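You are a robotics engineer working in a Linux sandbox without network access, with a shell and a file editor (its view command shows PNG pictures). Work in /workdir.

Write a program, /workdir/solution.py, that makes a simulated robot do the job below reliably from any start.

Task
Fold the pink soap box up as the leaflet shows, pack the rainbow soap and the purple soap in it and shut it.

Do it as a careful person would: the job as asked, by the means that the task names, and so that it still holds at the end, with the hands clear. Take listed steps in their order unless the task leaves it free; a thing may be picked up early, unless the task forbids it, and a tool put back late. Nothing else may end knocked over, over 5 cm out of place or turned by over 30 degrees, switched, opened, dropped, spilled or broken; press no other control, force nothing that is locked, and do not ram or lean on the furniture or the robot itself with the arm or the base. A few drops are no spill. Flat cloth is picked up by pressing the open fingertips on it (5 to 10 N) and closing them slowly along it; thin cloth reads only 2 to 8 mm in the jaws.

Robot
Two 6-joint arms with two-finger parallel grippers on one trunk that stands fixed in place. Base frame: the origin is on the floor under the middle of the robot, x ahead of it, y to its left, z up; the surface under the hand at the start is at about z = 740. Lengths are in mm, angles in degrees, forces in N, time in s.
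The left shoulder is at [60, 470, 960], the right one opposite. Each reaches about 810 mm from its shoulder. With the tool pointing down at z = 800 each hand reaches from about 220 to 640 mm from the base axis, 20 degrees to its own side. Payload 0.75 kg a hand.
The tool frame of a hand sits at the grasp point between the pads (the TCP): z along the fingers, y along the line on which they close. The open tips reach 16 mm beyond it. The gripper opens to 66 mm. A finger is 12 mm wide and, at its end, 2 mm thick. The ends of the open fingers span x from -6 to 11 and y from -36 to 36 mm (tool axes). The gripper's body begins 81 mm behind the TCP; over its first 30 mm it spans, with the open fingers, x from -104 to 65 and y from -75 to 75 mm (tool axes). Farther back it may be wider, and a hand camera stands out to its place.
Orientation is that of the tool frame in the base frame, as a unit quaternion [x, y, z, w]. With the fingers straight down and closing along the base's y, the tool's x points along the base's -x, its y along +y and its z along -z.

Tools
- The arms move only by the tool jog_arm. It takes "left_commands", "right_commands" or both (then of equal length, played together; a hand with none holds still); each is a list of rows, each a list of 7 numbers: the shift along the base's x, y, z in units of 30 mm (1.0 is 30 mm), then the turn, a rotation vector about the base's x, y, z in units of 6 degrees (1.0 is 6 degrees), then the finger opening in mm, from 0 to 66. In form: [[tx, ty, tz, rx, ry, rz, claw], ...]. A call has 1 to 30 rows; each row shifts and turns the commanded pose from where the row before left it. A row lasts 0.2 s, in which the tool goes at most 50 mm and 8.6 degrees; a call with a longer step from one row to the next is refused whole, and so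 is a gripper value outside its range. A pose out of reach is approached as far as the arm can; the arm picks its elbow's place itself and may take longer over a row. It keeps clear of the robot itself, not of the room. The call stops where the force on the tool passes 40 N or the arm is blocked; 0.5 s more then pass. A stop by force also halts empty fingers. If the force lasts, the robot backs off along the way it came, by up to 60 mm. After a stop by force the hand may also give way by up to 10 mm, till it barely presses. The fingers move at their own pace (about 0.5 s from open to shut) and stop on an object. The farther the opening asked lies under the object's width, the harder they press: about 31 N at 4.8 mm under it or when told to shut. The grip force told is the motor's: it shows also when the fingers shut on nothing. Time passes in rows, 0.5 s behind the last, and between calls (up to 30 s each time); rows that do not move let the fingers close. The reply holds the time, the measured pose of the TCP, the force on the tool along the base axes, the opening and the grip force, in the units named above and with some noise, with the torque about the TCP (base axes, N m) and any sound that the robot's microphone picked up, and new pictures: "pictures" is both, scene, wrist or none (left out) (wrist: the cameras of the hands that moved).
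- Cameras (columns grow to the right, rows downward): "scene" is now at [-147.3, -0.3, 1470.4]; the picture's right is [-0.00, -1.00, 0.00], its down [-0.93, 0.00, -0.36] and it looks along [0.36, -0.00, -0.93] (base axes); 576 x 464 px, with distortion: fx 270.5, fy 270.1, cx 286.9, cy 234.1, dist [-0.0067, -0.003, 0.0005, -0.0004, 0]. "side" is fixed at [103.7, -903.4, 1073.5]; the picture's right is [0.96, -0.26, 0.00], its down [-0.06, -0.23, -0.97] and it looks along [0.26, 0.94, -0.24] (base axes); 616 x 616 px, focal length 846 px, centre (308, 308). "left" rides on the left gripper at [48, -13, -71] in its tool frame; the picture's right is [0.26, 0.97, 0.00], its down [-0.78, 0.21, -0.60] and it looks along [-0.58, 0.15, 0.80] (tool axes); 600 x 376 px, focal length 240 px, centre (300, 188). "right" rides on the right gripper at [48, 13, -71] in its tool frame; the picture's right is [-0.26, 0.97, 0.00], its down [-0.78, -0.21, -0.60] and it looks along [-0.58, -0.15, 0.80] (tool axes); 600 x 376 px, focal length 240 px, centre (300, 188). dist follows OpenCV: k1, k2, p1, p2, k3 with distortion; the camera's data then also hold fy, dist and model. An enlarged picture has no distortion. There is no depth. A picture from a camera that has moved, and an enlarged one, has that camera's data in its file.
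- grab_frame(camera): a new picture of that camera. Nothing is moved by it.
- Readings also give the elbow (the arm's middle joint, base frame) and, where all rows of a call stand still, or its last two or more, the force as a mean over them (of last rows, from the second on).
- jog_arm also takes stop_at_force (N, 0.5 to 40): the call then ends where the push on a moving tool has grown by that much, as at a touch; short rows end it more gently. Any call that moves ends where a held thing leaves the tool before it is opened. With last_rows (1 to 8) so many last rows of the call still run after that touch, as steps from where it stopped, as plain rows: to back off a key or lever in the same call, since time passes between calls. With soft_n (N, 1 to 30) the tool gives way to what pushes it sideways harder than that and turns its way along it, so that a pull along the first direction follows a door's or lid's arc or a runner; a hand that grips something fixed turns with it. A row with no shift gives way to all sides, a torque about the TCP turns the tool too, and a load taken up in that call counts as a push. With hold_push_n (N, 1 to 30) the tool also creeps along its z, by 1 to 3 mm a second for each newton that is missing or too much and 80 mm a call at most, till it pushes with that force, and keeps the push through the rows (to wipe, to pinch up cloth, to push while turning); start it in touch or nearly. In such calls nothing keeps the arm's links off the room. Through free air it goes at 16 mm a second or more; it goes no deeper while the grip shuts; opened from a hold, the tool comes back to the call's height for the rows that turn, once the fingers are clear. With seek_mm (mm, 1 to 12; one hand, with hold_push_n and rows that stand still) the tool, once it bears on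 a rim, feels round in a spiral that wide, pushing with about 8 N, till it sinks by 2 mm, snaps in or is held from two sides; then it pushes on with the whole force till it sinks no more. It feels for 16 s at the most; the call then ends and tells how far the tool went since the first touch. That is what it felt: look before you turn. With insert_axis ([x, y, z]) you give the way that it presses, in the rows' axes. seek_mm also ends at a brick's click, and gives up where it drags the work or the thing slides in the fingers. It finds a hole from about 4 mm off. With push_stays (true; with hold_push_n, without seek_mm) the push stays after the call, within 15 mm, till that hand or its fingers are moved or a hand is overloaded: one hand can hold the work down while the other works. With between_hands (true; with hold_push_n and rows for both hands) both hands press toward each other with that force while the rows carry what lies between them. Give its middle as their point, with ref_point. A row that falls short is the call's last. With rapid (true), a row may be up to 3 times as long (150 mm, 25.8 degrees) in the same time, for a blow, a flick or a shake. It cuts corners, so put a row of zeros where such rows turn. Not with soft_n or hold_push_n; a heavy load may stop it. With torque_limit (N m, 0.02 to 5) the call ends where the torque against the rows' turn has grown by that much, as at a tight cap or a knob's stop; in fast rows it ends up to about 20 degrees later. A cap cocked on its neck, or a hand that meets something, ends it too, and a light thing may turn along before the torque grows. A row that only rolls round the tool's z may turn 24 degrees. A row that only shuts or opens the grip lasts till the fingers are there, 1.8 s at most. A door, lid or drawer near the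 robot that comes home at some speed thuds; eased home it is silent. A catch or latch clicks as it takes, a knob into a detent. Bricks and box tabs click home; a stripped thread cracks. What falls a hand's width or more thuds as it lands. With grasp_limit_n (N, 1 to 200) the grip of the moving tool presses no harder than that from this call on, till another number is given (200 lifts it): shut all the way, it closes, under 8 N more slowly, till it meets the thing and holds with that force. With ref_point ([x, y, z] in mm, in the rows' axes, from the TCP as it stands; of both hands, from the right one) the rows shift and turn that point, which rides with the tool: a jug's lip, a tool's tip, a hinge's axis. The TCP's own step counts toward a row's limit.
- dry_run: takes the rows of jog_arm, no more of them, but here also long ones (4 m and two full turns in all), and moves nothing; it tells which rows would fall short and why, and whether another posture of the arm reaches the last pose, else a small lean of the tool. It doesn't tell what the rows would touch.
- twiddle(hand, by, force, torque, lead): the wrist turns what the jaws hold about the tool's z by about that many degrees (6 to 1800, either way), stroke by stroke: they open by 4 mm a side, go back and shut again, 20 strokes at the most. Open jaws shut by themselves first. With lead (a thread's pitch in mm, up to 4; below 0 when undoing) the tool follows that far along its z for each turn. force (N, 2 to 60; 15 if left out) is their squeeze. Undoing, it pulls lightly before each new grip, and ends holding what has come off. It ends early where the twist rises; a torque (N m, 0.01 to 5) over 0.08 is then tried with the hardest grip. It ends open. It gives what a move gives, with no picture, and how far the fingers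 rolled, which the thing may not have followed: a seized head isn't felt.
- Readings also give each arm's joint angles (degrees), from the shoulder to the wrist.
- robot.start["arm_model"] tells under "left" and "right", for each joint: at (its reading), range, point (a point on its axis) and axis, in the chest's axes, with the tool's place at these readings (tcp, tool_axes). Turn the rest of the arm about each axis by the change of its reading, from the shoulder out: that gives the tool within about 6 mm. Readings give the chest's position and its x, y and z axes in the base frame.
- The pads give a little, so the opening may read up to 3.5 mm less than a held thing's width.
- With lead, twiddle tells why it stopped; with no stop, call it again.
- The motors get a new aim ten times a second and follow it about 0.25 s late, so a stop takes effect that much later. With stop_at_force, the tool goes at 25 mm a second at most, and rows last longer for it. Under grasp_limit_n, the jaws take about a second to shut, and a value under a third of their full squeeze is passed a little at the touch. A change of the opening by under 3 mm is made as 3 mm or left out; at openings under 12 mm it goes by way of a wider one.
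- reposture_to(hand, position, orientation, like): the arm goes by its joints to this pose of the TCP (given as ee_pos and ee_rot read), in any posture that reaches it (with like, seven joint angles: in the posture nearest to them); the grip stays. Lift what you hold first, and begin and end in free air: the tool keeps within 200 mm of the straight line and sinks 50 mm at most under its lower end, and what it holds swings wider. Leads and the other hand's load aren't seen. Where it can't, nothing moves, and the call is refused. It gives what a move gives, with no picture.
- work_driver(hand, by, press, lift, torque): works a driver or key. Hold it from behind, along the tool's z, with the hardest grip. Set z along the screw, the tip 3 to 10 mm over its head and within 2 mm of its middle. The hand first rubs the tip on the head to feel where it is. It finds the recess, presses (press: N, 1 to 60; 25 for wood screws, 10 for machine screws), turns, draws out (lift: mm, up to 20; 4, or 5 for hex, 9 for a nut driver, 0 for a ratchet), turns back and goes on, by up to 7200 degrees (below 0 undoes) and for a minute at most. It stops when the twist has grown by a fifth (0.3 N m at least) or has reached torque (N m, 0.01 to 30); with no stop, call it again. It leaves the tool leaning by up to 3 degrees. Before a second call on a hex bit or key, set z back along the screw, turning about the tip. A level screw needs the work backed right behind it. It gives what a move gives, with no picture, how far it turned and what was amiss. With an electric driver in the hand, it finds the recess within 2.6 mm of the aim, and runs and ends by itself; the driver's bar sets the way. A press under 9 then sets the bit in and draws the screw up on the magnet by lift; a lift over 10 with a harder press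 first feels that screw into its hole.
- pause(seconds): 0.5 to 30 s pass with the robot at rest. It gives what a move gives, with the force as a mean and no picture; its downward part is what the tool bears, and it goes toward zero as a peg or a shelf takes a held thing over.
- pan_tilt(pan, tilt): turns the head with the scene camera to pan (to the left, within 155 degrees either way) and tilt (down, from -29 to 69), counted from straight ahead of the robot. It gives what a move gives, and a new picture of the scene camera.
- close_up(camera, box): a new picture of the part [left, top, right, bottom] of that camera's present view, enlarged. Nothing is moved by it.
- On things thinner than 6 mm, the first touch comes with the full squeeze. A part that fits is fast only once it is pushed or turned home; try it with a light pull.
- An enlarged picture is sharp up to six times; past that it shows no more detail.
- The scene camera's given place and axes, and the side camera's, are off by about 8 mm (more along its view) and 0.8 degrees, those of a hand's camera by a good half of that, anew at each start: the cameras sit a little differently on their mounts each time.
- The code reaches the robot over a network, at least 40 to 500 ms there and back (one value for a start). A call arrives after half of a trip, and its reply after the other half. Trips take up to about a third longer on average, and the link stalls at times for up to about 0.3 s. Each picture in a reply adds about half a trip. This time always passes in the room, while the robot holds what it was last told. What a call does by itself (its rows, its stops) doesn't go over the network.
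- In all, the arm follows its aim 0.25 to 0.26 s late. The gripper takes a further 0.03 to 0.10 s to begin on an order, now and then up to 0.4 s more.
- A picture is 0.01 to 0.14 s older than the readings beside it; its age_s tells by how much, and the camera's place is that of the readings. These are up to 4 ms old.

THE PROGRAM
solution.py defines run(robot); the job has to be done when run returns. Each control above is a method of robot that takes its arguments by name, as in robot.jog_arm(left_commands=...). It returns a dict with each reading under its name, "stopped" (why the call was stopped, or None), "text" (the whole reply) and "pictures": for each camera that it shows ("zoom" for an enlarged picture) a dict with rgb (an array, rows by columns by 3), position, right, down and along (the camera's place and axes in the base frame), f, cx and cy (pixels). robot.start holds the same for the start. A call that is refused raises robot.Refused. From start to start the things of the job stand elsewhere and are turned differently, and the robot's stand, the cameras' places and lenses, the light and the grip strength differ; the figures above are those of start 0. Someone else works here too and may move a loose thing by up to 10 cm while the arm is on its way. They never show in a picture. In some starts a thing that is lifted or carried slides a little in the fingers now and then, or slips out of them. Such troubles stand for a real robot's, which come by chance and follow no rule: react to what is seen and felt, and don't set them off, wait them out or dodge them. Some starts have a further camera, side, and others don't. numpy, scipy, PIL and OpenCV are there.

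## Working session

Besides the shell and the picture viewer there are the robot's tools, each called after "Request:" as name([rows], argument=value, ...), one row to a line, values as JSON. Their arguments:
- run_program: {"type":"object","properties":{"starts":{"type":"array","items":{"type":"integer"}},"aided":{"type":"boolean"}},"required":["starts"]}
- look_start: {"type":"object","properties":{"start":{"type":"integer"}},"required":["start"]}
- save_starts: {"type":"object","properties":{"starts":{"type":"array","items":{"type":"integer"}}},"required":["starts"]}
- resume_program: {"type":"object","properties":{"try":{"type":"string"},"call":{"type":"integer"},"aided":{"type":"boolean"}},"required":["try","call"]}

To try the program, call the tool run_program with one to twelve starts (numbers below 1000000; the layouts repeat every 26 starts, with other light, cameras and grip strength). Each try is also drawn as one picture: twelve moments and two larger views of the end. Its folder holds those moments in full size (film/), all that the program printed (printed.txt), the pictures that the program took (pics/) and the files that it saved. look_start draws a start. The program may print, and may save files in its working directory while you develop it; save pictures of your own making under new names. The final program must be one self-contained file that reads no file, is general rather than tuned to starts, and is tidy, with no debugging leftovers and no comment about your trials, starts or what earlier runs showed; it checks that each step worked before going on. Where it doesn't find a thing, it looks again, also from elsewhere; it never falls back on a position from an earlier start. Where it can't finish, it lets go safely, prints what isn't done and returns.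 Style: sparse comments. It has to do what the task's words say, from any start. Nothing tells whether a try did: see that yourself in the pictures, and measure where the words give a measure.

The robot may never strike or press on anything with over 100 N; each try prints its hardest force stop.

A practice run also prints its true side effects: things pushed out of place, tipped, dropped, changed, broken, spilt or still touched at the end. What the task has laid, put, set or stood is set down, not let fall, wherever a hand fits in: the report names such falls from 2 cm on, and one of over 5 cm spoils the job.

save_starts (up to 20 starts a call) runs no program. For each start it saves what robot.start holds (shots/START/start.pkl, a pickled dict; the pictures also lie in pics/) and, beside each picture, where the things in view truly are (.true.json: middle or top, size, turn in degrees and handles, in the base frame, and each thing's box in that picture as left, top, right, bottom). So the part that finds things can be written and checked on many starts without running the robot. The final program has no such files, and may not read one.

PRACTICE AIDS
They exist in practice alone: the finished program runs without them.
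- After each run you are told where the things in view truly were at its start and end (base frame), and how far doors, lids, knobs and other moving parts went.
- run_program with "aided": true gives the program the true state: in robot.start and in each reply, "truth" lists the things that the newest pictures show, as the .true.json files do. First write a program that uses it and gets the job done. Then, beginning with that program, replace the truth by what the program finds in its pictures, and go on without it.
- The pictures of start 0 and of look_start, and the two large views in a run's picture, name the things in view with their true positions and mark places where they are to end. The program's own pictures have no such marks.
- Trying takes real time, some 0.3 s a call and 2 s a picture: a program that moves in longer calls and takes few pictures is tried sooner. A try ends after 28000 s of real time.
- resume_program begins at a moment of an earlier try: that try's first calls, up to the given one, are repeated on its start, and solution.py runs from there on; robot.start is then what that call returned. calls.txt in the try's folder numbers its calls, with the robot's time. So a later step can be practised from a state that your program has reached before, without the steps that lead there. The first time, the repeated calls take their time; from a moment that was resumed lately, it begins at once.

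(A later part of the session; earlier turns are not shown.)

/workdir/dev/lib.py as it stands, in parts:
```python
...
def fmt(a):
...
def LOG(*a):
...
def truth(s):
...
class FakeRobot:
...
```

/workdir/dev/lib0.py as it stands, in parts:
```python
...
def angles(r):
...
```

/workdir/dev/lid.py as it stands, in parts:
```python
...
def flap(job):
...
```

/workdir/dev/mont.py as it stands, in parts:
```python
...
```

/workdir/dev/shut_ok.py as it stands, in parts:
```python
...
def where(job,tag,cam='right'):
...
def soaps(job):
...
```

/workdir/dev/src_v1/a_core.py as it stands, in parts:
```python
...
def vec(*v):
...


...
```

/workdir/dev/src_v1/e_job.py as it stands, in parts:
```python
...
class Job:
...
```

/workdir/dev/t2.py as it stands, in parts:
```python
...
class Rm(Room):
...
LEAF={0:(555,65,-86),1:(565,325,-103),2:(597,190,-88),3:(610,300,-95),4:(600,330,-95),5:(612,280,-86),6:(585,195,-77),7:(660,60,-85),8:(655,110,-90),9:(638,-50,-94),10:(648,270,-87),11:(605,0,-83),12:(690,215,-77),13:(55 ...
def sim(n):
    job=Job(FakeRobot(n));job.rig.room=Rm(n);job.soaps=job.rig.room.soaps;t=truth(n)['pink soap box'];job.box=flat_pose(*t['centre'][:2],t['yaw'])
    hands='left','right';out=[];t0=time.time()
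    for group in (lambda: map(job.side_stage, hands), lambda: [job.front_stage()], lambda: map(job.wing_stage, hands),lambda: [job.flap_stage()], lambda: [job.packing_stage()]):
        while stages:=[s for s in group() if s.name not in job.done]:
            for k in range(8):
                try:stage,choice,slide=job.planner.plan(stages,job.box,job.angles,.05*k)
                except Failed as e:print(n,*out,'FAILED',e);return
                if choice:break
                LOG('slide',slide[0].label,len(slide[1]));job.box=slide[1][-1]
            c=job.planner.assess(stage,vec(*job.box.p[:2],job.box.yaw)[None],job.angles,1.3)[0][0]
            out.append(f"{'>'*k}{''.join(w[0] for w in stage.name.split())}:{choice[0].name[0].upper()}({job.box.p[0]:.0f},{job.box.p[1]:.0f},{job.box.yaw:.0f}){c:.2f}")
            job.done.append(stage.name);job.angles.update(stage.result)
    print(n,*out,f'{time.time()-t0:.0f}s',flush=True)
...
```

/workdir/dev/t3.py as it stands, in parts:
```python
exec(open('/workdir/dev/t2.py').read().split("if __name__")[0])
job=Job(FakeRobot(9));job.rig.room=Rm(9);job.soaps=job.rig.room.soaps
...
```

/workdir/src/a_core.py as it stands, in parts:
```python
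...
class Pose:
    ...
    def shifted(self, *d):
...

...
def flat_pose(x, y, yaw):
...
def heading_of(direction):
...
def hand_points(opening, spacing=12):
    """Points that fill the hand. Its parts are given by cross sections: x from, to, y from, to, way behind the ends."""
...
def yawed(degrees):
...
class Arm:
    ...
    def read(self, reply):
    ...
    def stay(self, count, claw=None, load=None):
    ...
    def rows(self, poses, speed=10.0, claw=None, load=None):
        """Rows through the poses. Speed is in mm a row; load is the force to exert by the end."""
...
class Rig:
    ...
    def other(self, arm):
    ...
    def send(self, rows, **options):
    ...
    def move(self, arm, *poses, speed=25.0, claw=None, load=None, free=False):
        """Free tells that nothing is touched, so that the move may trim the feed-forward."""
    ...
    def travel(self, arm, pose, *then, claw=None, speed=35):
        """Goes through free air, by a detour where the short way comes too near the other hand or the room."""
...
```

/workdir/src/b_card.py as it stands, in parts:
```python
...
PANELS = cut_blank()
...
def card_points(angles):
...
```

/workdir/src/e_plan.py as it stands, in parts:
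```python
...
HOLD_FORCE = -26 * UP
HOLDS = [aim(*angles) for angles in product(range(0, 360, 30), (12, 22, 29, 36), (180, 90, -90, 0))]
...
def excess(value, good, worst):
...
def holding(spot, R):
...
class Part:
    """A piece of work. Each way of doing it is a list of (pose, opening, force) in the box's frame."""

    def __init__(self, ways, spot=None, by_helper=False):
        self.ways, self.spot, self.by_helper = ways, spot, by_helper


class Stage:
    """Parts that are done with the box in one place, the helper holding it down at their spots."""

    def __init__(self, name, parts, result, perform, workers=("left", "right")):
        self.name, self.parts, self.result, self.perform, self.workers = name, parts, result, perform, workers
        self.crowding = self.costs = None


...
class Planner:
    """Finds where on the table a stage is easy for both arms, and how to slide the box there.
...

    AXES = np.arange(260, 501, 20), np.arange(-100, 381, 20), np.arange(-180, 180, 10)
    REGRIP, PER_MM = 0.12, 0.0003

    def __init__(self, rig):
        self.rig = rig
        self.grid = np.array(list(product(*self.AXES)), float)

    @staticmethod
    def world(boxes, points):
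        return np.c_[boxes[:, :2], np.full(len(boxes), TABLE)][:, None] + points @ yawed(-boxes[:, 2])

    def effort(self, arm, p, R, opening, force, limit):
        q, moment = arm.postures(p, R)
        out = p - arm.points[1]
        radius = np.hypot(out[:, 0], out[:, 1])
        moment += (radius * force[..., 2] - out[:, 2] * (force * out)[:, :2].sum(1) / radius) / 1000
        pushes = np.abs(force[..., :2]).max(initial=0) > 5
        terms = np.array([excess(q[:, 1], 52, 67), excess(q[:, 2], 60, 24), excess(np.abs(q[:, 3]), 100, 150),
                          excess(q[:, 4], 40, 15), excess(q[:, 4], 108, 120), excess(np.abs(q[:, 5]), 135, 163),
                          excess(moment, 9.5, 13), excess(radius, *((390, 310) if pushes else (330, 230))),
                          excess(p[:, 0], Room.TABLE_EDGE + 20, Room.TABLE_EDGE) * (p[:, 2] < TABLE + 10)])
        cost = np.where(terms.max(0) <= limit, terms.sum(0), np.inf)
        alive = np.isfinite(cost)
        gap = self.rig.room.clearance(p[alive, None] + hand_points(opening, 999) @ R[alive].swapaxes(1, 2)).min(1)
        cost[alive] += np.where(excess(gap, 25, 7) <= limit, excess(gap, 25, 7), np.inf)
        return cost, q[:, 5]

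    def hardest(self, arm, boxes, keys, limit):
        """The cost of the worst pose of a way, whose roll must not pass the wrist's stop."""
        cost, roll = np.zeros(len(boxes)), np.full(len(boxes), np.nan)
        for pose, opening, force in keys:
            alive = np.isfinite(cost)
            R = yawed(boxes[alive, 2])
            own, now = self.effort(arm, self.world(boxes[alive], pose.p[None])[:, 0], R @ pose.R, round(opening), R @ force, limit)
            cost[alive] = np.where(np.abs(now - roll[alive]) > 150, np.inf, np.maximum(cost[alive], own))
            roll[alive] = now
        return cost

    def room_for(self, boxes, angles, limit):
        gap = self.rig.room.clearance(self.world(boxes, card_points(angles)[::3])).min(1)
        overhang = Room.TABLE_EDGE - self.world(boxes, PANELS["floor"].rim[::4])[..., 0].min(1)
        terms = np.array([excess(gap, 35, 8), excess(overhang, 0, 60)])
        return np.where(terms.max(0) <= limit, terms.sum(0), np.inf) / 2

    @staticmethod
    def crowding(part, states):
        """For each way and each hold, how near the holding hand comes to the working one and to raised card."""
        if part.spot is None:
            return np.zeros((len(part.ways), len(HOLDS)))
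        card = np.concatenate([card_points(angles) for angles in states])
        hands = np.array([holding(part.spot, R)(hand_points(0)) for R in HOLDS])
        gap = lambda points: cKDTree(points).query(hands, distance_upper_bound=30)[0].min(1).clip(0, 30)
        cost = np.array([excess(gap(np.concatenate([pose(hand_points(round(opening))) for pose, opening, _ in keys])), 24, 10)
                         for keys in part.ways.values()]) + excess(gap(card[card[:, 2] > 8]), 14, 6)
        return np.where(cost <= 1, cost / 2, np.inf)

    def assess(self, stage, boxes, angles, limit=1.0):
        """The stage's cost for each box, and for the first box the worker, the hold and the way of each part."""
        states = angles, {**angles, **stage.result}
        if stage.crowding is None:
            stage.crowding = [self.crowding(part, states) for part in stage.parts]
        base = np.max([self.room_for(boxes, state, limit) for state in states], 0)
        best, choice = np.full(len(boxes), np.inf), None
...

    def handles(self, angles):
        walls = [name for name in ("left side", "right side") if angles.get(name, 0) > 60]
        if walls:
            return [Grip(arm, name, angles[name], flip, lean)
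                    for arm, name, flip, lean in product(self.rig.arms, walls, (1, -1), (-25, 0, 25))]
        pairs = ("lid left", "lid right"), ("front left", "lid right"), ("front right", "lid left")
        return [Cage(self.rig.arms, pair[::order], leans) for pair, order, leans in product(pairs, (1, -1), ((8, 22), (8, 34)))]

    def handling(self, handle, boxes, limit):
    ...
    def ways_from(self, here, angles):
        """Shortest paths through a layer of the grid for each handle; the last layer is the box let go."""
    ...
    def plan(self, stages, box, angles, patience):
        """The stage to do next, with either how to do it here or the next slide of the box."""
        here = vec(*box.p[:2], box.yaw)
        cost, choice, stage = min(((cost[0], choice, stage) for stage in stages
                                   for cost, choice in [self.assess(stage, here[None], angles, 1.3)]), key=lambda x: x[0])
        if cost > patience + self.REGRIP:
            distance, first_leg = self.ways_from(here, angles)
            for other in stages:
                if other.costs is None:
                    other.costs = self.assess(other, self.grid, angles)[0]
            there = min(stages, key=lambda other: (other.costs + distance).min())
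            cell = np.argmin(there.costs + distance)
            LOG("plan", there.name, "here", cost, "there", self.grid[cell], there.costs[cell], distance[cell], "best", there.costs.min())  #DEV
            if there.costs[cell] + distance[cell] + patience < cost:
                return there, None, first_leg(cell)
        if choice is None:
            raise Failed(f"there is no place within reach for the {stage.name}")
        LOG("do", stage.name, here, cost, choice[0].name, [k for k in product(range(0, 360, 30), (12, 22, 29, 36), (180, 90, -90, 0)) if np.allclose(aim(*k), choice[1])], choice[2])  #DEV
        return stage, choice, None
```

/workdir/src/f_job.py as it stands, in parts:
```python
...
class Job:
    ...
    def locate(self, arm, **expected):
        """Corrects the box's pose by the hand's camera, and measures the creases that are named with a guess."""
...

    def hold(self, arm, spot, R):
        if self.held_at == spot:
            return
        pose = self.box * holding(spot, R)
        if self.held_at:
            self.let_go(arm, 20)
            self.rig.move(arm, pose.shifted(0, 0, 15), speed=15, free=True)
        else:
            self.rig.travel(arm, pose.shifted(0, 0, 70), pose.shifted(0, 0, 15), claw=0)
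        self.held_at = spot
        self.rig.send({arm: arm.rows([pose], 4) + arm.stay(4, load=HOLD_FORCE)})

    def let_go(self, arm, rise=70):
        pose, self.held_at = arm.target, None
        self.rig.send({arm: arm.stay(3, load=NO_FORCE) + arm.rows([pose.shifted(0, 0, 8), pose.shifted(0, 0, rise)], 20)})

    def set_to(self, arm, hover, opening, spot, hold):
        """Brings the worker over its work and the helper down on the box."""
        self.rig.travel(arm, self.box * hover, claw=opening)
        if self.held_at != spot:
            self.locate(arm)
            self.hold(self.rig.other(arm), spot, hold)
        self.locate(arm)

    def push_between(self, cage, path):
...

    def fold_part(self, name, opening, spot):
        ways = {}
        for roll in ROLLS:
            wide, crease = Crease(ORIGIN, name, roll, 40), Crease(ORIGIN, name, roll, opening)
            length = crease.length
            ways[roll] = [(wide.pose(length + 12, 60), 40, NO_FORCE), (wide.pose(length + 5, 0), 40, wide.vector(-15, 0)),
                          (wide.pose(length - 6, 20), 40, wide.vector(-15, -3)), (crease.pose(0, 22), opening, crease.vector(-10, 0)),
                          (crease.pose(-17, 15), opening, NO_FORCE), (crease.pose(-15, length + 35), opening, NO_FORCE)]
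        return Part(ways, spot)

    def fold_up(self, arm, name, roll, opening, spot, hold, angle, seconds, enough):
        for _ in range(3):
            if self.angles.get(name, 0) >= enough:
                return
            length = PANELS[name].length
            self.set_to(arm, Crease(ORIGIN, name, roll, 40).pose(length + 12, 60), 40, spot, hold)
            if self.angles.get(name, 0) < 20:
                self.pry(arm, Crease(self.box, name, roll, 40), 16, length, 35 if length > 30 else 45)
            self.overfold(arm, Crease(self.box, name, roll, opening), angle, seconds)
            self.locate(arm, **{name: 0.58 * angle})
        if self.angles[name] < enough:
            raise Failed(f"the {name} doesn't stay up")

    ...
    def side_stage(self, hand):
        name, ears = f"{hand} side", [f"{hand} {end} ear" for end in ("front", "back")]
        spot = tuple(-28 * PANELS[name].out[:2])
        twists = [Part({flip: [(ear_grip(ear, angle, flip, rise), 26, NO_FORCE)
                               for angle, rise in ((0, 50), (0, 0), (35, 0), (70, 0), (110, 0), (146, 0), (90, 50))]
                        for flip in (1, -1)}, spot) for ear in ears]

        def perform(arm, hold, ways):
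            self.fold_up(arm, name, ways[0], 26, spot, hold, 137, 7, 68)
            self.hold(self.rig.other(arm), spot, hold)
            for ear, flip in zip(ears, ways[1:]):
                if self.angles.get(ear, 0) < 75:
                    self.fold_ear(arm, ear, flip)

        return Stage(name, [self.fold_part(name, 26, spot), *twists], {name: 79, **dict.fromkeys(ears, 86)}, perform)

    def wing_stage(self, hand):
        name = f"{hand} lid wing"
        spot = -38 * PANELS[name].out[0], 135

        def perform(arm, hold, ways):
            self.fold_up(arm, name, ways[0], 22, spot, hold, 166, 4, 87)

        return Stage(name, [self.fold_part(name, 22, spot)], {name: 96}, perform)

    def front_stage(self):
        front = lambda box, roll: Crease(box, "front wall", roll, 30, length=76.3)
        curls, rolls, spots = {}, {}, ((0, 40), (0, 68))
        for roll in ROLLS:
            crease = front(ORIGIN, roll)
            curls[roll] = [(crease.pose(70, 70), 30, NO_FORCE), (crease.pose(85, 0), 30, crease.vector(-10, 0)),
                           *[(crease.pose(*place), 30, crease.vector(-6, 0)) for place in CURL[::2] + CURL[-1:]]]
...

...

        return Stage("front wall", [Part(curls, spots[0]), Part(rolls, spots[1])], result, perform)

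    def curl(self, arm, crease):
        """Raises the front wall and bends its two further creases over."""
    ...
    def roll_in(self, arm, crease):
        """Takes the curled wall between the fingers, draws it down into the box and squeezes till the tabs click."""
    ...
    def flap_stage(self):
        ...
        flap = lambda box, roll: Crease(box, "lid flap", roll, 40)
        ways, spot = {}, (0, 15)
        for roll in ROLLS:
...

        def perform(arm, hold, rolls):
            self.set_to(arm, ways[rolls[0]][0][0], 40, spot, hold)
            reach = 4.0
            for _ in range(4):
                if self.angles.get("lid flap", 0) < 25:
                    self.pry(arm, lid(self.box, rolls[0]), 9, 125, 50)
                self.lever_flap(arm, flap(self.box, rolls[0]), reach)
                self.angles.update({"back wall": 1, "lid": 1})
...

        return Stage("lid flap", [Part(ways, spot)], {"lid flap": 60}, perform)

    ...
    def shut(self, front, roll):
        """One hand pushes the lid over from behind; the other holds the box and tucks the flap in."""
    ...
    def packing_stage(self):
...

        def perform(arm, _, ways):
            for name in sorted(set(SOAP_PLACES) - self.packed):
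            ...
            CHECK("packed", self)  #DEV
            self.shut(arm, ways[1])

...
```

```bash
cd /workdir && sed -i 's/spot = -38 \* PANELS\[name\].out\[0\], 135/spot = -24 * PANELS[name].out[0], 135/' src/f_job.py && sed -n 70,135p dev/lid.py; (time python3 dev/t2.py 9 0 1 2 3 4 5 6 7 8 10 11 12 > /tmp/a.txt 2>&1 &  python3 dev/t2.py 13 14 15 16 17 18 19 20 21 22 23 24 25 > /tmp/b.txt 2>&1; wait); cat /tmp/a.txt /tmp/b.txt
```

```text
    rig=job.rig;L,R=rig.arms;TRUTH('','left')
    c=Crease(job.box,'lid flap',-20,12,-90,40)
    S=[0,(38,3,-18,28,0,0),(14,3,-42,28,-3,0),(14,7,-42,18,-8,-1),(15,12,-40,8,-8,-5),(13,14,-38,3,-8,-14),(6,18,-38,3,-6,-18),(1.5,20,-38,3,-4,-18)]
    S[0]=(*c.place(L),*(c.place(L)+(-39,8)),0,0)
    for k in range(len(S)-1):pinch(job,L,c,S[k:k+2],4,truth=k>3)
    PX.pause(seconds=4);TRUTH('held','left')
    rig.move(L,L.target.shifted(0,0,15),L.target.shifted(0,0,80),load=np.zeros(3),speed=10,claw=40);TRUTH('rest','left')
def wing(job,hand,B,spot,R_hold,roll,angle):
    rig=job.rig;L,R=rig.arms
    job.carry(L,'left side',B);truthbox(job,'left');rig.move(L,L.target.shifted(0,100,10))
    C=lambda w=40:Crease(job.box,f"{hand} lid wing",4,12,roll,w)
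    rig.travel(L,C().pose(45,60),claw=40);job.hold(R,spot,R_hold);truthbox(job,'left')
    job.pry(L,C(),15,28,45);L.claw=22;job.overfold(L,C(22),angle,4,4);TRUTH('rest','left')
    assert ang(f'{hand} lid wing',None)>70
    rig.move(L,L.target.shifted(0,60,40));job.let_go(R);rig.travel(R,rest_pose(R));truthbox(job,'left')
def soaps(job):
    rig=job.rig;L,R=rig.arms
    rig.travel(L,rest_pose(L));TRUTH('','side');T=dict(PX.truth)
    for name,x in(('rainbow soap',-33),('purple soap',37)):
        t=T[name];soap=Pose((t['centre'][0]+2.6,t['centre'][1]-5,770),turn(UP,t['yaw']+180))
        grip=Pose((0,0,-12),aim(0,18))
        a=soap*grip;b=job.box*Pose((x,0,CARD+24))*grip
        rig.travel(R,a.shifted(0,0,70),a.shifted(0,0,25),claw=66)
        rig.send({R:R.rows([a],5)+R.stay(4,claw=0)},grasp_limit_n=200)
        rig.move(R,a.shifted(0,0,60),speed=15)
        rig.move(R,*R.route(b.shifted(0,0,60)),speed=25)
        rig.move(R,b.shifted(0,0,10),b.shifted(0,0,0),speed=6)
        rig.send({R:R.stay(2,claw=57)+R.rows([b.shifted(0,0,60)],10)})

LROLL=-90
def chain(b,l,d,lean):
    a=b+l;e,n=vec(cosd(a),sind(a)),vec(sind(a),-cosd(a))
    E=vec(0,1.45)+36.1*vec(cosd(b),sind(b))+94*e+1.45*n;f=vec(sind(lean-24),cosd(lean-24))
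    return (E-d*f if f@n<0 else E-d*e),n
def lpose(job,b,l,d,lean,w):
    c=Crease(job.box,'back wall',0,lean,LROLL,w);p,n=chain(b,l,d,lean);j=vec(cosd(lean),-sind(lean))
    return c.pose(*(p+(w+2*(n@j>0))*j)),c.vector(*-n)
def lpush(job,S,F=3,H=0,verbose=True,R_rows=None):
    rig=job.rig;L,R=rig.arms;c=Crease(job.box,'back wall',0,40,0,0)
    for s0,s1 in zip(S,S[1:]):
        rows=[]
        for t in(.25,.5,.75,1):
            s=np.array(s0)+t*np.subtract(s1,s0);p,n=lpose(job,*s);rows+=L.rows([p],6,claw=s[4],load=F*n+c.vector(-3 if s1[0]<35 else -H,0))
        with suppress(Slipped):rig.send({L:rows})
        if verbose:LOG(s1,job.box.R.T@(L.pose.p-p.p),job.box.R.T@L.force);TRUTH('','side')
    return p
def rpose(job,y,z,lean):return placed(job.box((0,y,z)),aim(job.box.yaw+90,lean,180),(5,0,0))
def raise2(job):
    rig=job.rig;L,R=rig.arms;c=Crease(job.box,'back wall',0,38,LROLL,0)
    rig.travel(L,c.pose(170,70),c.pose(165,12),claw=0);rig.move(L,c.pose(150,4),c.pose(130,4),speed=4,load=c.vector(-1,0));TRUTH('in','side')
    lpush(job,[(4,5,12,38,0),(14,10,13,38,0),(30,14,16,38,0),(50,16,23,38,0),(70,16,30,38,0),(88,18,35,35,0),(90,28,37,32,0)],verbose=False);TRUTH('up','side')
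    rig.send({R:R.stay(3,load=np.zeros(3))+R.rows([R.target.shifted(0,0,8),rpose(job,-62,52,31)],8)})
    rig.move(R,rpose(job,-62,30,31),rpose(job,-53,28,31),speed=6,claw=50);TRUTH('stop','side')
    lpush(job,[(90,28,37,32,0),(90,45,37,30,30),(90,55,38,28,64),(90,62,39,34,64),(90,68,39,32,62)])
    CHECK('straddle',job)
def tuck(job):
    rig=job.rig;L,R=rig.arms;back=job.box.R[:,1]
    ZOOM('side',job.box((0,0,40)),110)
    rig.move(R,rpose(job,-68,32,28),rpose(job,-68,53,16),speed=8,free=True)
    for y,z,F in((-58,53,0),(-52,52,5),(-46,50,10),(-38,49,13)):
        rows=R.rows([rpose(job,y,z,16)],3,load=F*back)
        with suppress(Slipped):rig.send({R:rows,L:L.stay(len(rows),load=-F*back-3*UP)})
        LOG(y,job.box.R.T@(R.pose.p-R.target.p),job.box.R.T@R.force,job.box.R.T@(L.pose.p-L.target.p));TRUTH('','side')
    ZOOM('side',job.box((0,0,40)),110)
    rig.move(R,rpose(job,-39,44,18),speed=3,load=11*back-2*UP);TRUTH('','side')
    lpush(job,[(90,68,39,32,62),(90,74,40,32,63),(90,80,41,32,64)],F=12,H=10)
9 rs:R(322,53,-87)0.43 >ls:L(400,0,-90)0.41 >fw:L(420,80,-180)0.13 >llw:L(280,80,-90)0.12 FAILED there is no place within reach for the right lid wing
0 >rs:R(300,60,-80)0.44 >>ls:R(380,40,80)0.45 >fw:R(400,-40,0)0.25 >llw:L(280,80,-90)0.13 FAILED there is no place within reach for the right lid wing
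1 >ls:R(360,80,100)1.10 >rs:L(340,120,50)0.80 >fw:L(340,180,150)0.47 >rlw:L(460,40,50)0.47 FAILED there is no place within reach for the left lid wing
2 ls:L(366,105,-121)0.62 >rs:R(360,60,-100)0.53 >fw:L(400,120,-180)0.23 >llw:L(280,80,-90)0.12 FAILED there is no place within reach for the right lid wing
3 >ls:L(380,160,-140)0.72 >rs:R(340,100,-100)0.70 >>fw:L(400,160,130)0.37 >llw:L(320,220,-150)0.13 FAILED there is no place within reach for the right lid wing
4 >>rs:L(400,100,60)0.41 >ls:R(380,80,60)0.54 >fw:L(400,140,130)0.25 >llw:L(320,220,-150)0.13 FAILED there is no place within reach for the right lid wing
5 rs:L(378,115,32)0.63 >ls:R(380,60,80)0.47 >fw:L(400,140,130)0.24 >llw:L(320,220,-150)0.13 FAILED there is no place within reach for the right lid wing
6 FAILED there is no place within reach for the left side
7 FAILED there is no place within reach for the left side
8 ls:L(351,97,-118)0.59 >rs:R(360,80,-110)0.50 >fw:L(380,160,170)0.32 >llw:L(320,220,-150)0.14 FAILED there is no place within reach for the right lid wing
10 >ls:L(420,40,-90)0.32 >rs:R(420,0,-90)0.39 >>fw:L(420,80,-180)0.12 >llw:L(280,80,-90)0.13 FAILED there is no place within reach for the right lid wing
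11 >rs:R(340,100,-100)0.45 >ls:R(360,80,70)0.50 >fw:L(400,140,130)0.24 >llw:L(320,220,-150)0.13 FAILED there is no place within reach for the right lid wing
12 FAILED there is no place within reach for the left side
13 >ls:L(340,180,-140)0.95 >rs:L(340,120,50)0.81 >fw:L(360,200,140)0.69 >llw:L(300,100,-90)0.36 FAILED there is no place within reach for the right lid wing
14 >rs:R(360,40,-80)0.41 >ls:L(380,20,-90)0.50 >fw:L(440,80,-180)0.17 >llw:L(280,80,-90)0.13 FAILED there is no place within reach for the right lid wing
15 >>rs:L(420,80,70)0.41 >ls:R(400,60,60)0.50 >fw:L(400,140,130)0.24 >llw:L(320,220,-150)0.14 FAILED there is no place within reach for the right lid wing
16 FAILED there is no place within reach for the left side
17 >rs:R(360,100,-110)0.49 >ls:L(380,120,-140)0.60 >fw:L(400,160,130)0.37 >llw:L(320,220,-150)0.13 FAILED there is no place within reach for the right lid wing
18 rs:R(274,105,-79)1.07 >ls:R(340,140,80)1.09 >fw:L(360,200,140)0.69 >llw:L(320,220,-150)0.14 FAILED there is no place within reach for the right lid wing
19 >>rs:R(380,60,-100)0.38 >ls:L(380,0,-90)0.47 >fw:L(420,80,-180)0.12 >llw:L(280,80,-90)0.13 FAILED there is no place within reach for the right lid wing
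20 >rs:R(360,80,-100)0.45 >ls:L(380,120,-140)0.59 >fw:L(400,140,130)0.24 >llw:L(320,220,-150)0.13 FAILED there is no place within reach for the right lid wing
21 >rs:R(360,80,-100)0.41 ls:L(360,80,-100)0.79 >fw:L(340,140,160)0.33 >llw:L(320,220,-150)0.14 FAILED there is no place within reach for the right lid wing
22 >>rs:L(380,140,40)0.48 >ls:R(360,120,70)0.68 >fw:L(400,140,130)0.30 >llw:L(320,220,-150)0.13 FAILED there is no place within reach for the right lid wing
23 >rs:L(420,120,70)0.53 >ls:R(400,40,80)0.49 >fw:L(400,140,130)0.24 >llw:L(320,220,-150)0.14 FAILED there is no place within reach for the right lid wing
24 >ls:L(420,100,-110)0.54 >rs:R(340,100,-100)0.58 >>fw:L(400,140,130)0.24 >llw:L(320,220,-150)0.13 FAILED there is no place within reach for the right lid wing
25 >ls:R(440,-20,90)0.29 >rs:L(440,40,90)0.35 >fw:L(420,80,180)0.12 >llw:R(460,20,150)0.17 FAILED there is no place within reach for the right lid wing
real	2m37.332s
user	2m24.963s
sys	0m9.915s
```

```bash
cd /workdir && grep -n "wing(job" dev/*.py | head; sed -n 1,60p dev/x15.py; sed -n 1,22p dev/x16.py
```

```text
dev/lid.py:77:def wing(job,hand,B,spot,R_hold,roll,angle):
dev/x13.py:11:def wing(job,arm,hand,roll):
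dev/x13.py:30:    wing(job,L,'left',-90)
dev/x13.py:38:    wing(job,L,'right',90)
dev/x21.py:77:def wing(job,hand,B,spot,R_hold,roll,angle):
dev/x21.py:147:    wing(job,'left',flat_pose(285,55,-85),(38,135,CARD),aim(90,30),-90,162)
dev/x21.py:148:    wing(job,'right',flat_pose(435,60,50),(-38,135,CARD),aim(55,30),-90,162)
def pinch(job,arm,c,steps,speed=3,squeeze=0,limit=200,truth=True):
    rows=[]
    for a,b in zip(steps,steps[1:]):
        a,b=np.array(a,float),np.array(b,float)
        for k in np.linspace(0,1,int(np.abs(a-b)[:4].max()/speed)+2)[1:]:
            s=a+k*(b-a);p,w=job.straddle(c,s[:2],s[2:4])
            rows+=arm.rows([p],10,claw=np.clip(w-squeeze,0,66),load=c.vector(*s[4:]))
    try:job.rig.send({arm:rows},grasp_limit_n=limit)
    except Slipped:pass
    h=vec(0,arm.width/2,0)*np.sign(c.finger[1]);f=lambda p:vec((p-c.origin)@c.out,p[2]-740)
    LOG(vec(*steps[-1]),'O',f(arm.pose(h)),'I',f(arm.pose(-h)),'F',vec(arm.force@c.out,arm.force[2]),PX.last[f'{arm.name}_grip_force'])
    if truth:TRUTH('',arm.name)
def truthbox(job,cam):
    TRUTH('',cam);b=PX.truth['pink soap box'];job.box=flat_pose(b['centre'][0]+2.5,b['centre'][1]-(2 if cam=='left' else 4),b['yaw'])
def seat(job,arm,c,u,D):
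    rig=job.rig;P=lambda u,z,lean:c.pose(u,z,lean)
    rig.move(arm,P(u+8,22,8),speed=12,claw=66,load=np.zeros(3),free=True)
    rig.send({arm:arm.rows([P(u+8,0.5,8)],5,load=-1*UP)+arm.rows([P(u-4,0.5,8)],3)+arm.rows([P(u-4,0,2.5)],1.5,load=-4*UP)+arm.stay(4,load=-D*UP)})
    c.origin=c.origin+(c.place(arm)[0]-u)*c.out
def onehand(job,arm,name,along,roll,top,D=20,H=13,ff=5):
    rig=job.rig;c=Crease(job.box,name,along,4,roll,66);Lg=c.length
    rig.travel(arm,c.pose(Lg+8,70),claw=66)
    go=lambda a,b,**k:pinch(job,arm,c,[a,b],**k)
    seat(job,arm,c,Lg,D);TRUTH('seat',arm.name);i=Lg-66;last=(Lg,0,i,3,0,-D)
    for a in(0,10,30,55):
        s=(Lg*cosd(a),Lg*sind(a),i,3,-ff,-D);go(last,s,squeeze=5,limit=H,speed=2,truth=a in(10,55));last=s
    c.origin=c.origin+(c.place(arm)[0]+(arm.width-66)/2*.93-last[0])*c.out
    PX.pause(seconds=2)
    s=(Lg,Lg*.7,i,3,0,-D/2);go(last,s,truth=False);last=s
    rig.move(arm,arm.target.shifted(0,0,8),load=np.zeros(3),speed=3)
    u=Lg*cosd(24)+.6-(Lg*sind(24))*.12;seat(job,arm,c,u,D);TRUTH('seat',arm.name);i=u-66;last=(u,0,i,3,0,-D)
    r=17
    for a in(24,36,52,70,90,105):
        z=min(Lg*(sind(a)-sind(24))*1.15,r);d=Lg*sind(a)-z;u=Lg*cosd(a)+1.5*sind(a)+d*np.tan(np.arctan2(z-3,Lg*cosd(a)-i)-.08)
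        s=(u,z,i,3,-ff,-D);go(last,s,squeeze=3,limit=H+3);last=s
    for a in np.linspace(105,top,5)[1:]:
        s=(r*cosd(a)+1.5*sind(a),r*sind(a)+3*(1-cosd(a))/2,i,3,-ff*sind(a),-D);go(last,s,squeeze=2);last=s
    PX.pause(seconds=4);TRUTH('held',arm.name)
    rig.move(arm,arm.target.shifted(0,0,15),arm.target.shifted(0,0,80),load=np.zeros(3),speed=10,claw=40);TRUTH('rest',arm.name)
    assert ang(name,None)>70
def experiment(job):
    rig=job.rig;L,R=rig.arms
    job.let_go(L);rig.move(L,L.target.shifted(40,100,20));rig.move(R,R.target.shifted(0,-100,20));truthbox(job,'left')
    onehand(job,L,'left lid wing',4,-90,170);truthbox(job,'left')
    onehand(job,L,'right lid wing',4,90,170);truthbox(job,'left')
    CHECK('wings',job)
def truthbox(job,cam):
    TRUTH('',cam);b=PX.truth['pink soap box'];job.box=flat_pose(b['centre'][0]+2.5,b['centre'][1]-(2 if cam=='left' else 4),b['yaw'])
def experiment(job):
    rig=job.rig;L,R=rig.arms;truthbox(job,'left')
    rig.travel(R,rest_pose(R))
    job.carry(L,'left side',flat_pose(435,60,50));truthbox(job,'left')
    rig.move(L,L.target.shifted(0,120,10))
    C=lambda w=40,r=ROLL:Crease(job.box,"right lid wing",4,12,r,w)
    rig.travel(L,C().pose(45,60),claw=40);job.hold(R,(-38,135,CARD),aim(55,30));truthbox(job,'left');LOG('g',L.gravity(L.solve(C().pose(28,0))),np.degrees(L.q))
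    job.pry(L,C(),15,28,45);TRUTH('rest','left')
    L.claw=22;job.overfold(L,C(22),168,4,4);TRUTH('rest','left')
    assert ang('right lid wing',None)>80
    rig.move(L,L.target.shifted(0,60,40));job.let_go(R);rig.travel(R,rest_pose(R))
    truthbox(job,'left')
    job.carry(L,'left side',flat_pose(320,30,0));truthbox(job,'left')
    rig.move(L,L.target.shifted(0,200,60))
    CHECK('wings',job)
    ZOOM('side',job.box((0,80,20)),160)
ROLL=-90
```

```bash
cd /workdir && python3 - <<'E'
p='src/e_plan.py';s=open(p).read()
a=s.index("    @staticmethod\n    def crowding");b=s.index("    def handles(")
s=s[:a]+'''    @staticmethod
    def crowding(part, states):
        """How near the holding hand comes to the working one and to raised card, by way, hold and spot."""
        if not part.spots:
            return np.zeros((len(part.ways), len(HOLDS), 1))
        card = np.concatenate([card_points(angles) for angles in states])
        hands = np.array([[holding(spot, R)(hand_points(0, 16)) for spot in part.spots] for R in HOLDS])
        gap = lambda points, most: cKDTree(points).query(hands, distance_upper_bound=most)[0].min(-1).clip(0, most)
        swept = [np.concatenate([pose(hand_points(round(opening))) for pose, opening, _ in keys]) for keys in part.ways.values()]
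        cost = np.array([excess(gap(points, 25), 25, 11) for points in swept]) + excess(gap(card[card[:, 2] > 8], 14), 14, 4)
        return np.where(cost <= 1, cost / 2 + np.linalg.norm(np.subtract(part.spots, part.spots[0]), axis=1) / 600, np.inf)

    def assess(self, stage, boxes, angles, limit=1.0):
        """The stage's cost for each box; for the first box also the worker, and the way and the hold of each part."""
        states = angles, {**angles, **stage.result}
        if stage.crowding is None:
            stage.crowding = [self.crowding(part, states) for part in stage.parts]
        base = np.max([self.room_for(boxes, state, limit) for state in states], 0)
        best, choice = np.full(len(boxes), np.inf), None
        spots = {part.spots[0] for part in stage.parts if part.spots}
        holds = [h for h in range(len(HOLDS)) if all(np.isfinite(c[:, h]).any() for c in stage.crowding)] if spots else [0]
        wrist = lambda pose: pose((0, 0, -215))
        for worker in (arm for arm in self.rig.arms if arm.name in stage.workers):
            helper, cells, tables = self.rig.other(worker), np.flatnonzero(np.isfinite(base)), []
            for part in stage.parts:
                tables.append(np.array([self.hardest(helper if part.by_helper else worker, boxes[cells], keys, limit)
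                                        for keys in part.ways.values()]))
                alive = np.isfinite(tables[-1]).any(0)
                cells, tables = cells[alive], [table[:, alive] for table in tables]
            outward = worker.sign * yawed(boxes[cells, 2])[:, 1]
            for h in holds if len(cells) else []:
                held = [(holding(spot, HOLDS[h]), 0, HOLD_FORCE) for spot in spots]
                total, ways = base[cells] + 0.6 * self.hardest(helper, boxes[cells], held, limit), []
                for part, table, crowding in zip(stage.parts, tables, stage.crowding):
                    table = table + crowding[:, h].min(1, keepdims=True)
                    if part.spots:
                        apart = [np.array([wrist(key[0]) - wrist(held[0][0]) for key in keys]) @ outward.T
                                 for keys in part.ways.values()]
                        table = table + excess(np.array([way.min(0) for way in apart]), 130, 60)
                    total, k = total + table.min(0) / len(stage.parts) ** 0.5, table[:, 0].argmin()
                    ways.append((list(part.ways)[k], part.spots and holding(part.spots[crowding[k, h].argmin()], HOLDS[h])))
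                if cells[0] == 0 and total[0] < best[0]:
                    choice = worker, ways
                    self.h = h  #DEV
                best[cells] = np.minimum(best[cells], total)
        return best, choice

'''+s[b:]
s=s.replace('''    def __init__(self, ways, spot=None, by_helper=False):
        self.ways, self.spot, self.by_helper = ways, spot, by_helper
''','''    def __init__(self, ways, spots=(), by_helper=False):
        self.ways, self.spots, self.by_helper = ways, list(spots), by_helper
''').replace("the helper holding it down at their spots.","the helper holding it down at one of their spots.")
a=s.index('        LOG("do"');b=s.index("        return stage, choice, None")
s=s[:a]+'''        LOG("do", stage.name, here, cost, choice[0].name, [(w, h and (*h.p[:2], heading_of(h.R[:, 2]), np.degrees(np.arccos(-h.R[2, 2])), round(h.R[2, 0], 1))) for w, h in choice[1]])  #DEV
'''+s[b:]
s=s.replace("                    self.h = h  #DEV\n","")
open(p,'w').write(s)

p='src/f_job.py';s=open(p).read()
a=s.index("    def hold(self");b=s.index("    def let_go")
s=s[:a]+'''    def hold(self, arm, hold):
        pose = self.box * hold
        if self.held_at is None:
            self.rig.travel(arm, pose.shifted(0, 0, 70), pose.shifted(0, 0, 15), claw=0)
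        elif np.allclose(self.held_at.p, hold.p):
            return
        else:
            self.let_go(arm, 20)
            self.rig.move(arm, pose.shifted(0, 0, 15), speed=15, free=True)
        self.held_at = hold
        self.rig.send({arm: arm.rows([pose], 4) + arm.stay(4, load=HOLD_FORCE)})

'''+s[b:]
s=s.replace('''    def set_to(self, arm, hover, opening, spot, hold):''','''    def set_to(self, arm, hover, opening, hold):''').replace('''        if self.held_at != spot:
            self.locate(arm)
            self.hold(self.rig.other(arm), spot, hold)
        self.locate(arm)
''','''        if self.held_at is None:
            self.locate(arm)
        self.hold(self.rig.other(arm), hold)
        self.locate(arm)
''')
s=s.replace("def fold_part(self, name, opening, spot):","def fold_part(self, name, opening, spots):").replace("return Part(ways, spot)\n","return Part(ways, spots)\n")
s=s.replace("def fold_up(self, arm, name, roll, opening, spot, hold, angle","def fold_up(self, arm, name, roll, hold, opening, angle").replace("60), 40, spot, hold)","60), 40, hold)")
s=s.replace("        spot = tuple(-28 * PANELS[name].out[:2])\n","        spots = list(product(-PANELS[name].out[0] * vec(28, 18, 38), (0, -24, 24)))\n")
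s=s.replace("for flip in (1, -1)}, spot) for ear in ears]","for flip in (1, -1)}, spots) for ear in ears]")
s=s.replace('''        def perform(arm, hold, ways):
            self.fold_up(arm, name, ways[0], 26, spot, hold, 137, 7, 68)
            self.hold(self.rig.other(arm), spot, hold)
            for ear, flip in zip(ears, ways[1:]):
                if self.angles.get(ear, 0) < 75:
''','''        def perform(arm, ways):
            self.fold_up(arm, name, *ways[0], 26, 137, 7, 68)
            for ear, (flip, hold) in zip(ears, ways[1:]):
                if self.angles.get(ear, 0) < 75:
                    self.hold(self.rig.other(arm), hold)
''').replace("self.fold_part(name, 26, spot)","self.fold_part(name, 26, spots)")
s=s.replace('''        spot = -24 * PANELS[name].out[0], 135

        def perform(arm, hold, ways):
            self.fold_up(arm, name, ways[0], 22, spot, hold, 166, 4, 87)
''','''        spots = list(product(-PANELS[name].out[0] * vec(30, 20, 40), (135, 108, 168)))

        def perform(arm, ways):
            self.fold_up(arm, name, *ways[0], 22, 166, 4, 87)
''').replace("self.fold_part(name, 22, spot)","self.fold_part(name, 22, spots)")
s=s.replace("curls, rolls, spots = {}, {}, ((0, 40), (0, 68))","curls, rolls = {}, {}")
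s=s.replace('''        def perform(arm, hold, ways):
            self.set_to(arm, curls[ways[0]][0][0], 30, spots[0], hold)
            self.curl(arm, front(self.box, ways[0]))
            self.hold(self.rig.other(arm), spots[1], hold)
            self.roll_in(arm, front(self.box, ways[1]))
''','''        def perform(arm, ways):
            (first_roll, first_hold), (second_roll, second_hold) = ways
            self.set_to(arm, curls[first_roll][0][0], 30, first_hold)
            self.curl(arm, front(self.box, first_roll))
            self.hold(self.rig.other(arm), second_hold)
            self.roll_in(arm, front(self.box, second_roll))
''').replace('''        return Stage("front wall", [Part(curls, spots[0]), Part(rolls, spots[1])], result, perform)''','''        parts = Part(curls, product((0, -22, 22), (40, 47))), Part(rolls, product((0, -22, 22), (68, 80)))
        return Stage("front wall", parts, result, perform)''')
s=s.replace("ways, spot = {}, (0, 15)","ways = {}").replace('''        def perform(arm, hold, rolls):
            self.set_to(arm, ways[rolls[0]][0][0], 40, spot, hold)
''','''        def perform(arm, chosen):
            (roll, hold), = chosen
            self.set_to(arm, ways[roll][0][0], 40, hold)
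''').replace("rolls[0]), 9, 125","roll), 9, 125").replace("flap(self.box, rolls[0])","flap(self.box, roll)").replace("[Part(ways, spot)], {\"lid flap\"","[Part(ways, product((0, -22, 22), (15, 5, 25)))], {\"lid flap\"")
s=s.replace("def perform(arm, _, ways):","def perform(arm, ways):").replace("self.shut(arm, ways[1])","self.shut(arm, ways[1][0])")
open(p,'w').write(s)
E
cat >> dev/t2.py <<'E'
E
python3 - <<'E'
p='/workdir/dev/t2.py';s=open(p).read()
s=s.replace("def sim(n):","""_c=Planner.crowding;_C={}
def cached(part,states):
    key=(repr([sorted(x.items()) for x in states]),repr(part.spots),repr([k[0].p.round() for w in part.ways.values() for k in w]))
    if key not in _C:_C[key]=_c(part,states)
    return _C[key]
Planner.crowding=staticmethod(cached)
def sim(n):""")
open(p,'w').write(s)
E
time python3 dev/t2.py 9
```

```text
plan right side here 0.32 there [360.  20. -80.] 0.26 0.21 best 0.24
do right side [322.  53. -87.] 0.32 right [[-90 [-38.0 0.00 -30.0 36.0 0.60]] [1 [-28.0 0.00 -30.0 36.0 0.60]] [1 [-28.0 0.00 -30.0 36.0 0.60]]]
plan left side here 1.1 there [400.   0. -90.] 0.43 0.16 best 0.39
slide [right right side 1 0] 6
plan left side here 0.43 there [400.   0. -90.] 0.43 0.12 best 0.39
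do left side [400.   0. -90.] 0.43 left [[-90 [38.0 0.00 180.0 22.0 0.40]] [1 [28.0 0.00 180.0 22.0 0.40]] [1 [28.0 0.00 180.0 22.0 0.40]]]
plan front wall here inf there [ 420.   80. -180.] 0.07 0.27 best 0.07
slide [right right side 1 25] 11
do front wall [ 420.   80. -180.] 0.07 left [[-90 [0.00 47.0 -90.0 36.0 0.60]] [-90 [0.00 68.0 -90.0 36.0 0.60]]]
plan left lid wing here 1.9 there [ 320.  160. -130.] 0.07 0.17 best 0.06
slide [left right side 1 0] 7
do left lid wing [ 320.  160. -130.] 0.07 left [[-90 [40.0 135.0 150.0 36.0 0.60]]]
plan right lid wing here 1.1 there [440. 160. 160.] 0.26 0.18 best 0.17
slide [left right side 1 25] 9
plan right lid wing here 0.26 there [440. 160. 160.] 0.26 0.12 best 0.17
do right lid wing [440. 160. 160.] 0.26 left [[90 [-40.0 168.0 -60.0 36.0 0.60]]]
plan lid flap here inf there [380.  60. -10.] 0.12 0.27 best 0.07
slide [left right side 1 25] 21
do lid flap [380.  60. -10.] 0.12 left [[-90 [0.00 25.0 90.0 29.0 0.50]]]
plan soaps and lid here 0.32 there [380.  40.   0.] 0.13 0.13 best 0.13
slide [left left side 1 0] 3
do soaps and lid [380.  40.   0.] 0.13 right [[[27 180 90] []] [90 []] [0 []]]
9 rs:R(322,53,-87)0.32 >ls:L(400,0,-90)0.43 >fw:L(420,80,-180)0.07 >llw:L(320,160,-130)0.07 >rlw:L(440,160,160)0.26 >lf:L(380,60,-10)0.12 >sal:R(380,40,0)0.13 32s
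real	0m32.300s
user	0m30.714s
sys	0m1.700s
```

```bash
cd /workdir && cat > dev/t4.py <<'E'
exec(open('/workdir/dev/t2.py').read().split("if __name__")[0])
for n in map(int,sys.argv[1:]):
    job=Job(FakeRobot(n));job.rig.room=Rm(n);job.soaps=job.rig.room.soaps;t=truth(n)['pink soap box'];here=vec(*t['centre'][:2],t['yaw']);P=job.planner
    print(n,here,[s.p for s in job.soaps.values()],LEAF[n],'room',P.room_for(here[None],{},9),[(h.label,P.handling(h,here[None],9)[0].round(2)) for h in P.handles({}) if P.handling(h,here[None],9)[0]<5])
    d,_=P.ways_from(here,{});print(' reach',np.isfinite(d).sum(),'free',np.isfinite(P.room_for(P.grid,{},1)).sum())
    for h in('left','right'):
        s=job.side_stage(h);c=P.assess(s,P.grid,{})[0];print(' ',h,np.isfinite(c).sum(),c.min(),P.grid[c.argmin()],P.assess(s,here[None],{},9)[0])
E
python3 dev/t4.py 6 7 12 16
```

```text
6 [327. 244.   8.] [array([495., -44., 767.]), array([401., -26., 767.])] (585, 195, -77) room [0.] [((('lid right', 'front left'), (8, 22)), np.float64(3.68))]
 reach 0 free 2289
  left 7 1.5571310371335378 [ 340.  200. -110.] [16.6]
  right 53 0.681170584516749 [300. 180.  30.] [4.4]
7 [327. 120.   8.] [array([ 435., -205.,  767.]), array([ 431., -109.,  767.])] (660, 60, -85) room [0.] [((('lid right', 'front left'), (8, 22)), np.float64(4.17))]
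 reach 0 free 5876
  left 340 0.4110986577304115 [ 320.  180. -150.] [12.6]
  right 491 0.3356489621229943 [340. 160.  30.] [1.5]
12 [365. 243. 172.] [array([ 546., -178.,  767.]), array([ 460., -134.,  767.])] (690, 215, -77) room [0.] []
 reach 0 free 6759
  left 554 0.32715909277345784 [300.  60. 100.] [6.]
  right 697 0.32347751318077334 [360. 140.  30.] [9.5]
16 [304. 155.   6.] [array([359., -67., 767.]), array([ 437., -124.,  767.])] (610, 135, -75) room [0.3] []
 reach 0 free 3033
  left 50 0.8553980099705956 [ 360.  160. -110.] [inf]
  right 162 0.45035468159644304 [320. 180.  30.] [1.9]
```

```bash
cd /workdir && ls shots/16/pics shots/6/pics; python3 dev/mont.py dev/m.png 3 0.9 shots/16/pics/*scene.png shots/16/pics/*side.png shots/6/pics/*scene.png shots/6/pics/*side.png shots/7/pics/*side.png shots/16/pics/*left.png 2>&1 | tail -1; python3 - <<'E'
exec(open('/workdir/dev/lib.py').read())
for n in range(26):
    t=truth(n)['pink soap box'];b=flat_pose(*t['centre'][:2],t['yaw']);print(n,t['centre'][:2],t['yaw'],b(card_points({}))[:,0].min().round(),end=' | ')
E
```

```text
shots/16/pics:
000_left.json
000_left.png
000_left.true.json
000_right.json
000_right.png
000_right.true.json
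000_scene.json
000_scene.png
000_scene.true.json
000_side.json
000_side.png
000_side.true.json

shots/6/pics:
000_left.json
000_left.png
000_left.true.json
000_right.json
000_right.png
000_right.true.json
000_scene.json
000_scene.png
000_scene.true.json
000_side.json
000_side.png
000_side.true.json
0 [259.0, 41.0] -102.0 117.0 | 1 [337.0, 184.0] 150.0 160.0 | 2 [366.0, 105.0] -121.0 215.0 | 3 [391.0, 170.0] -180.0 268.0 | 4 [392.0, 175.0] -11.0 259.0 | 5 [378.0, 115.0] 32.0 198.0 | 6 [327.0, 244.0] 8.0 195.0 | 7 [327.0, 120.0] 8.0 195.0 | 8 [351.0, 97.0] -118.0 200.0 | 9 [322.0, 53.0] -87.0 188.0 | 10 [328.0, 167.0] -147.0 184.0 | 11 [341.0, 54.0] -117.0 190.0 | 12 [365.0, 243.0] 172.0 233.0 | 13 [331.0, 227.0] -123.0 180.0 | 14 [398.0, 52.0] -71.0 251.0 | 15 [350.0, 93.0] -9.0 219.0 | 16 [304.0, 155.0] 6.0 176.0 | 17 [382.0, 97.0] -96.0 246.0 | 18 [274.0, 105.0] -79.0 133.0 | 19 [388.0, 100.0] -58.0 237.0 | 20 [324.0, 251.0] -143.0 180.0 | 21 [389.0, 66.0] -114.0 239.0 | 22 [382.0, 127.0] -18.0 244.0 | 23 [348.0, 167.0] 152.0 174.0 | 24 [353.0, 101.0] -32.0 210.0 | 25 [376.0, 97.0] -7.0 247.0 | 
```

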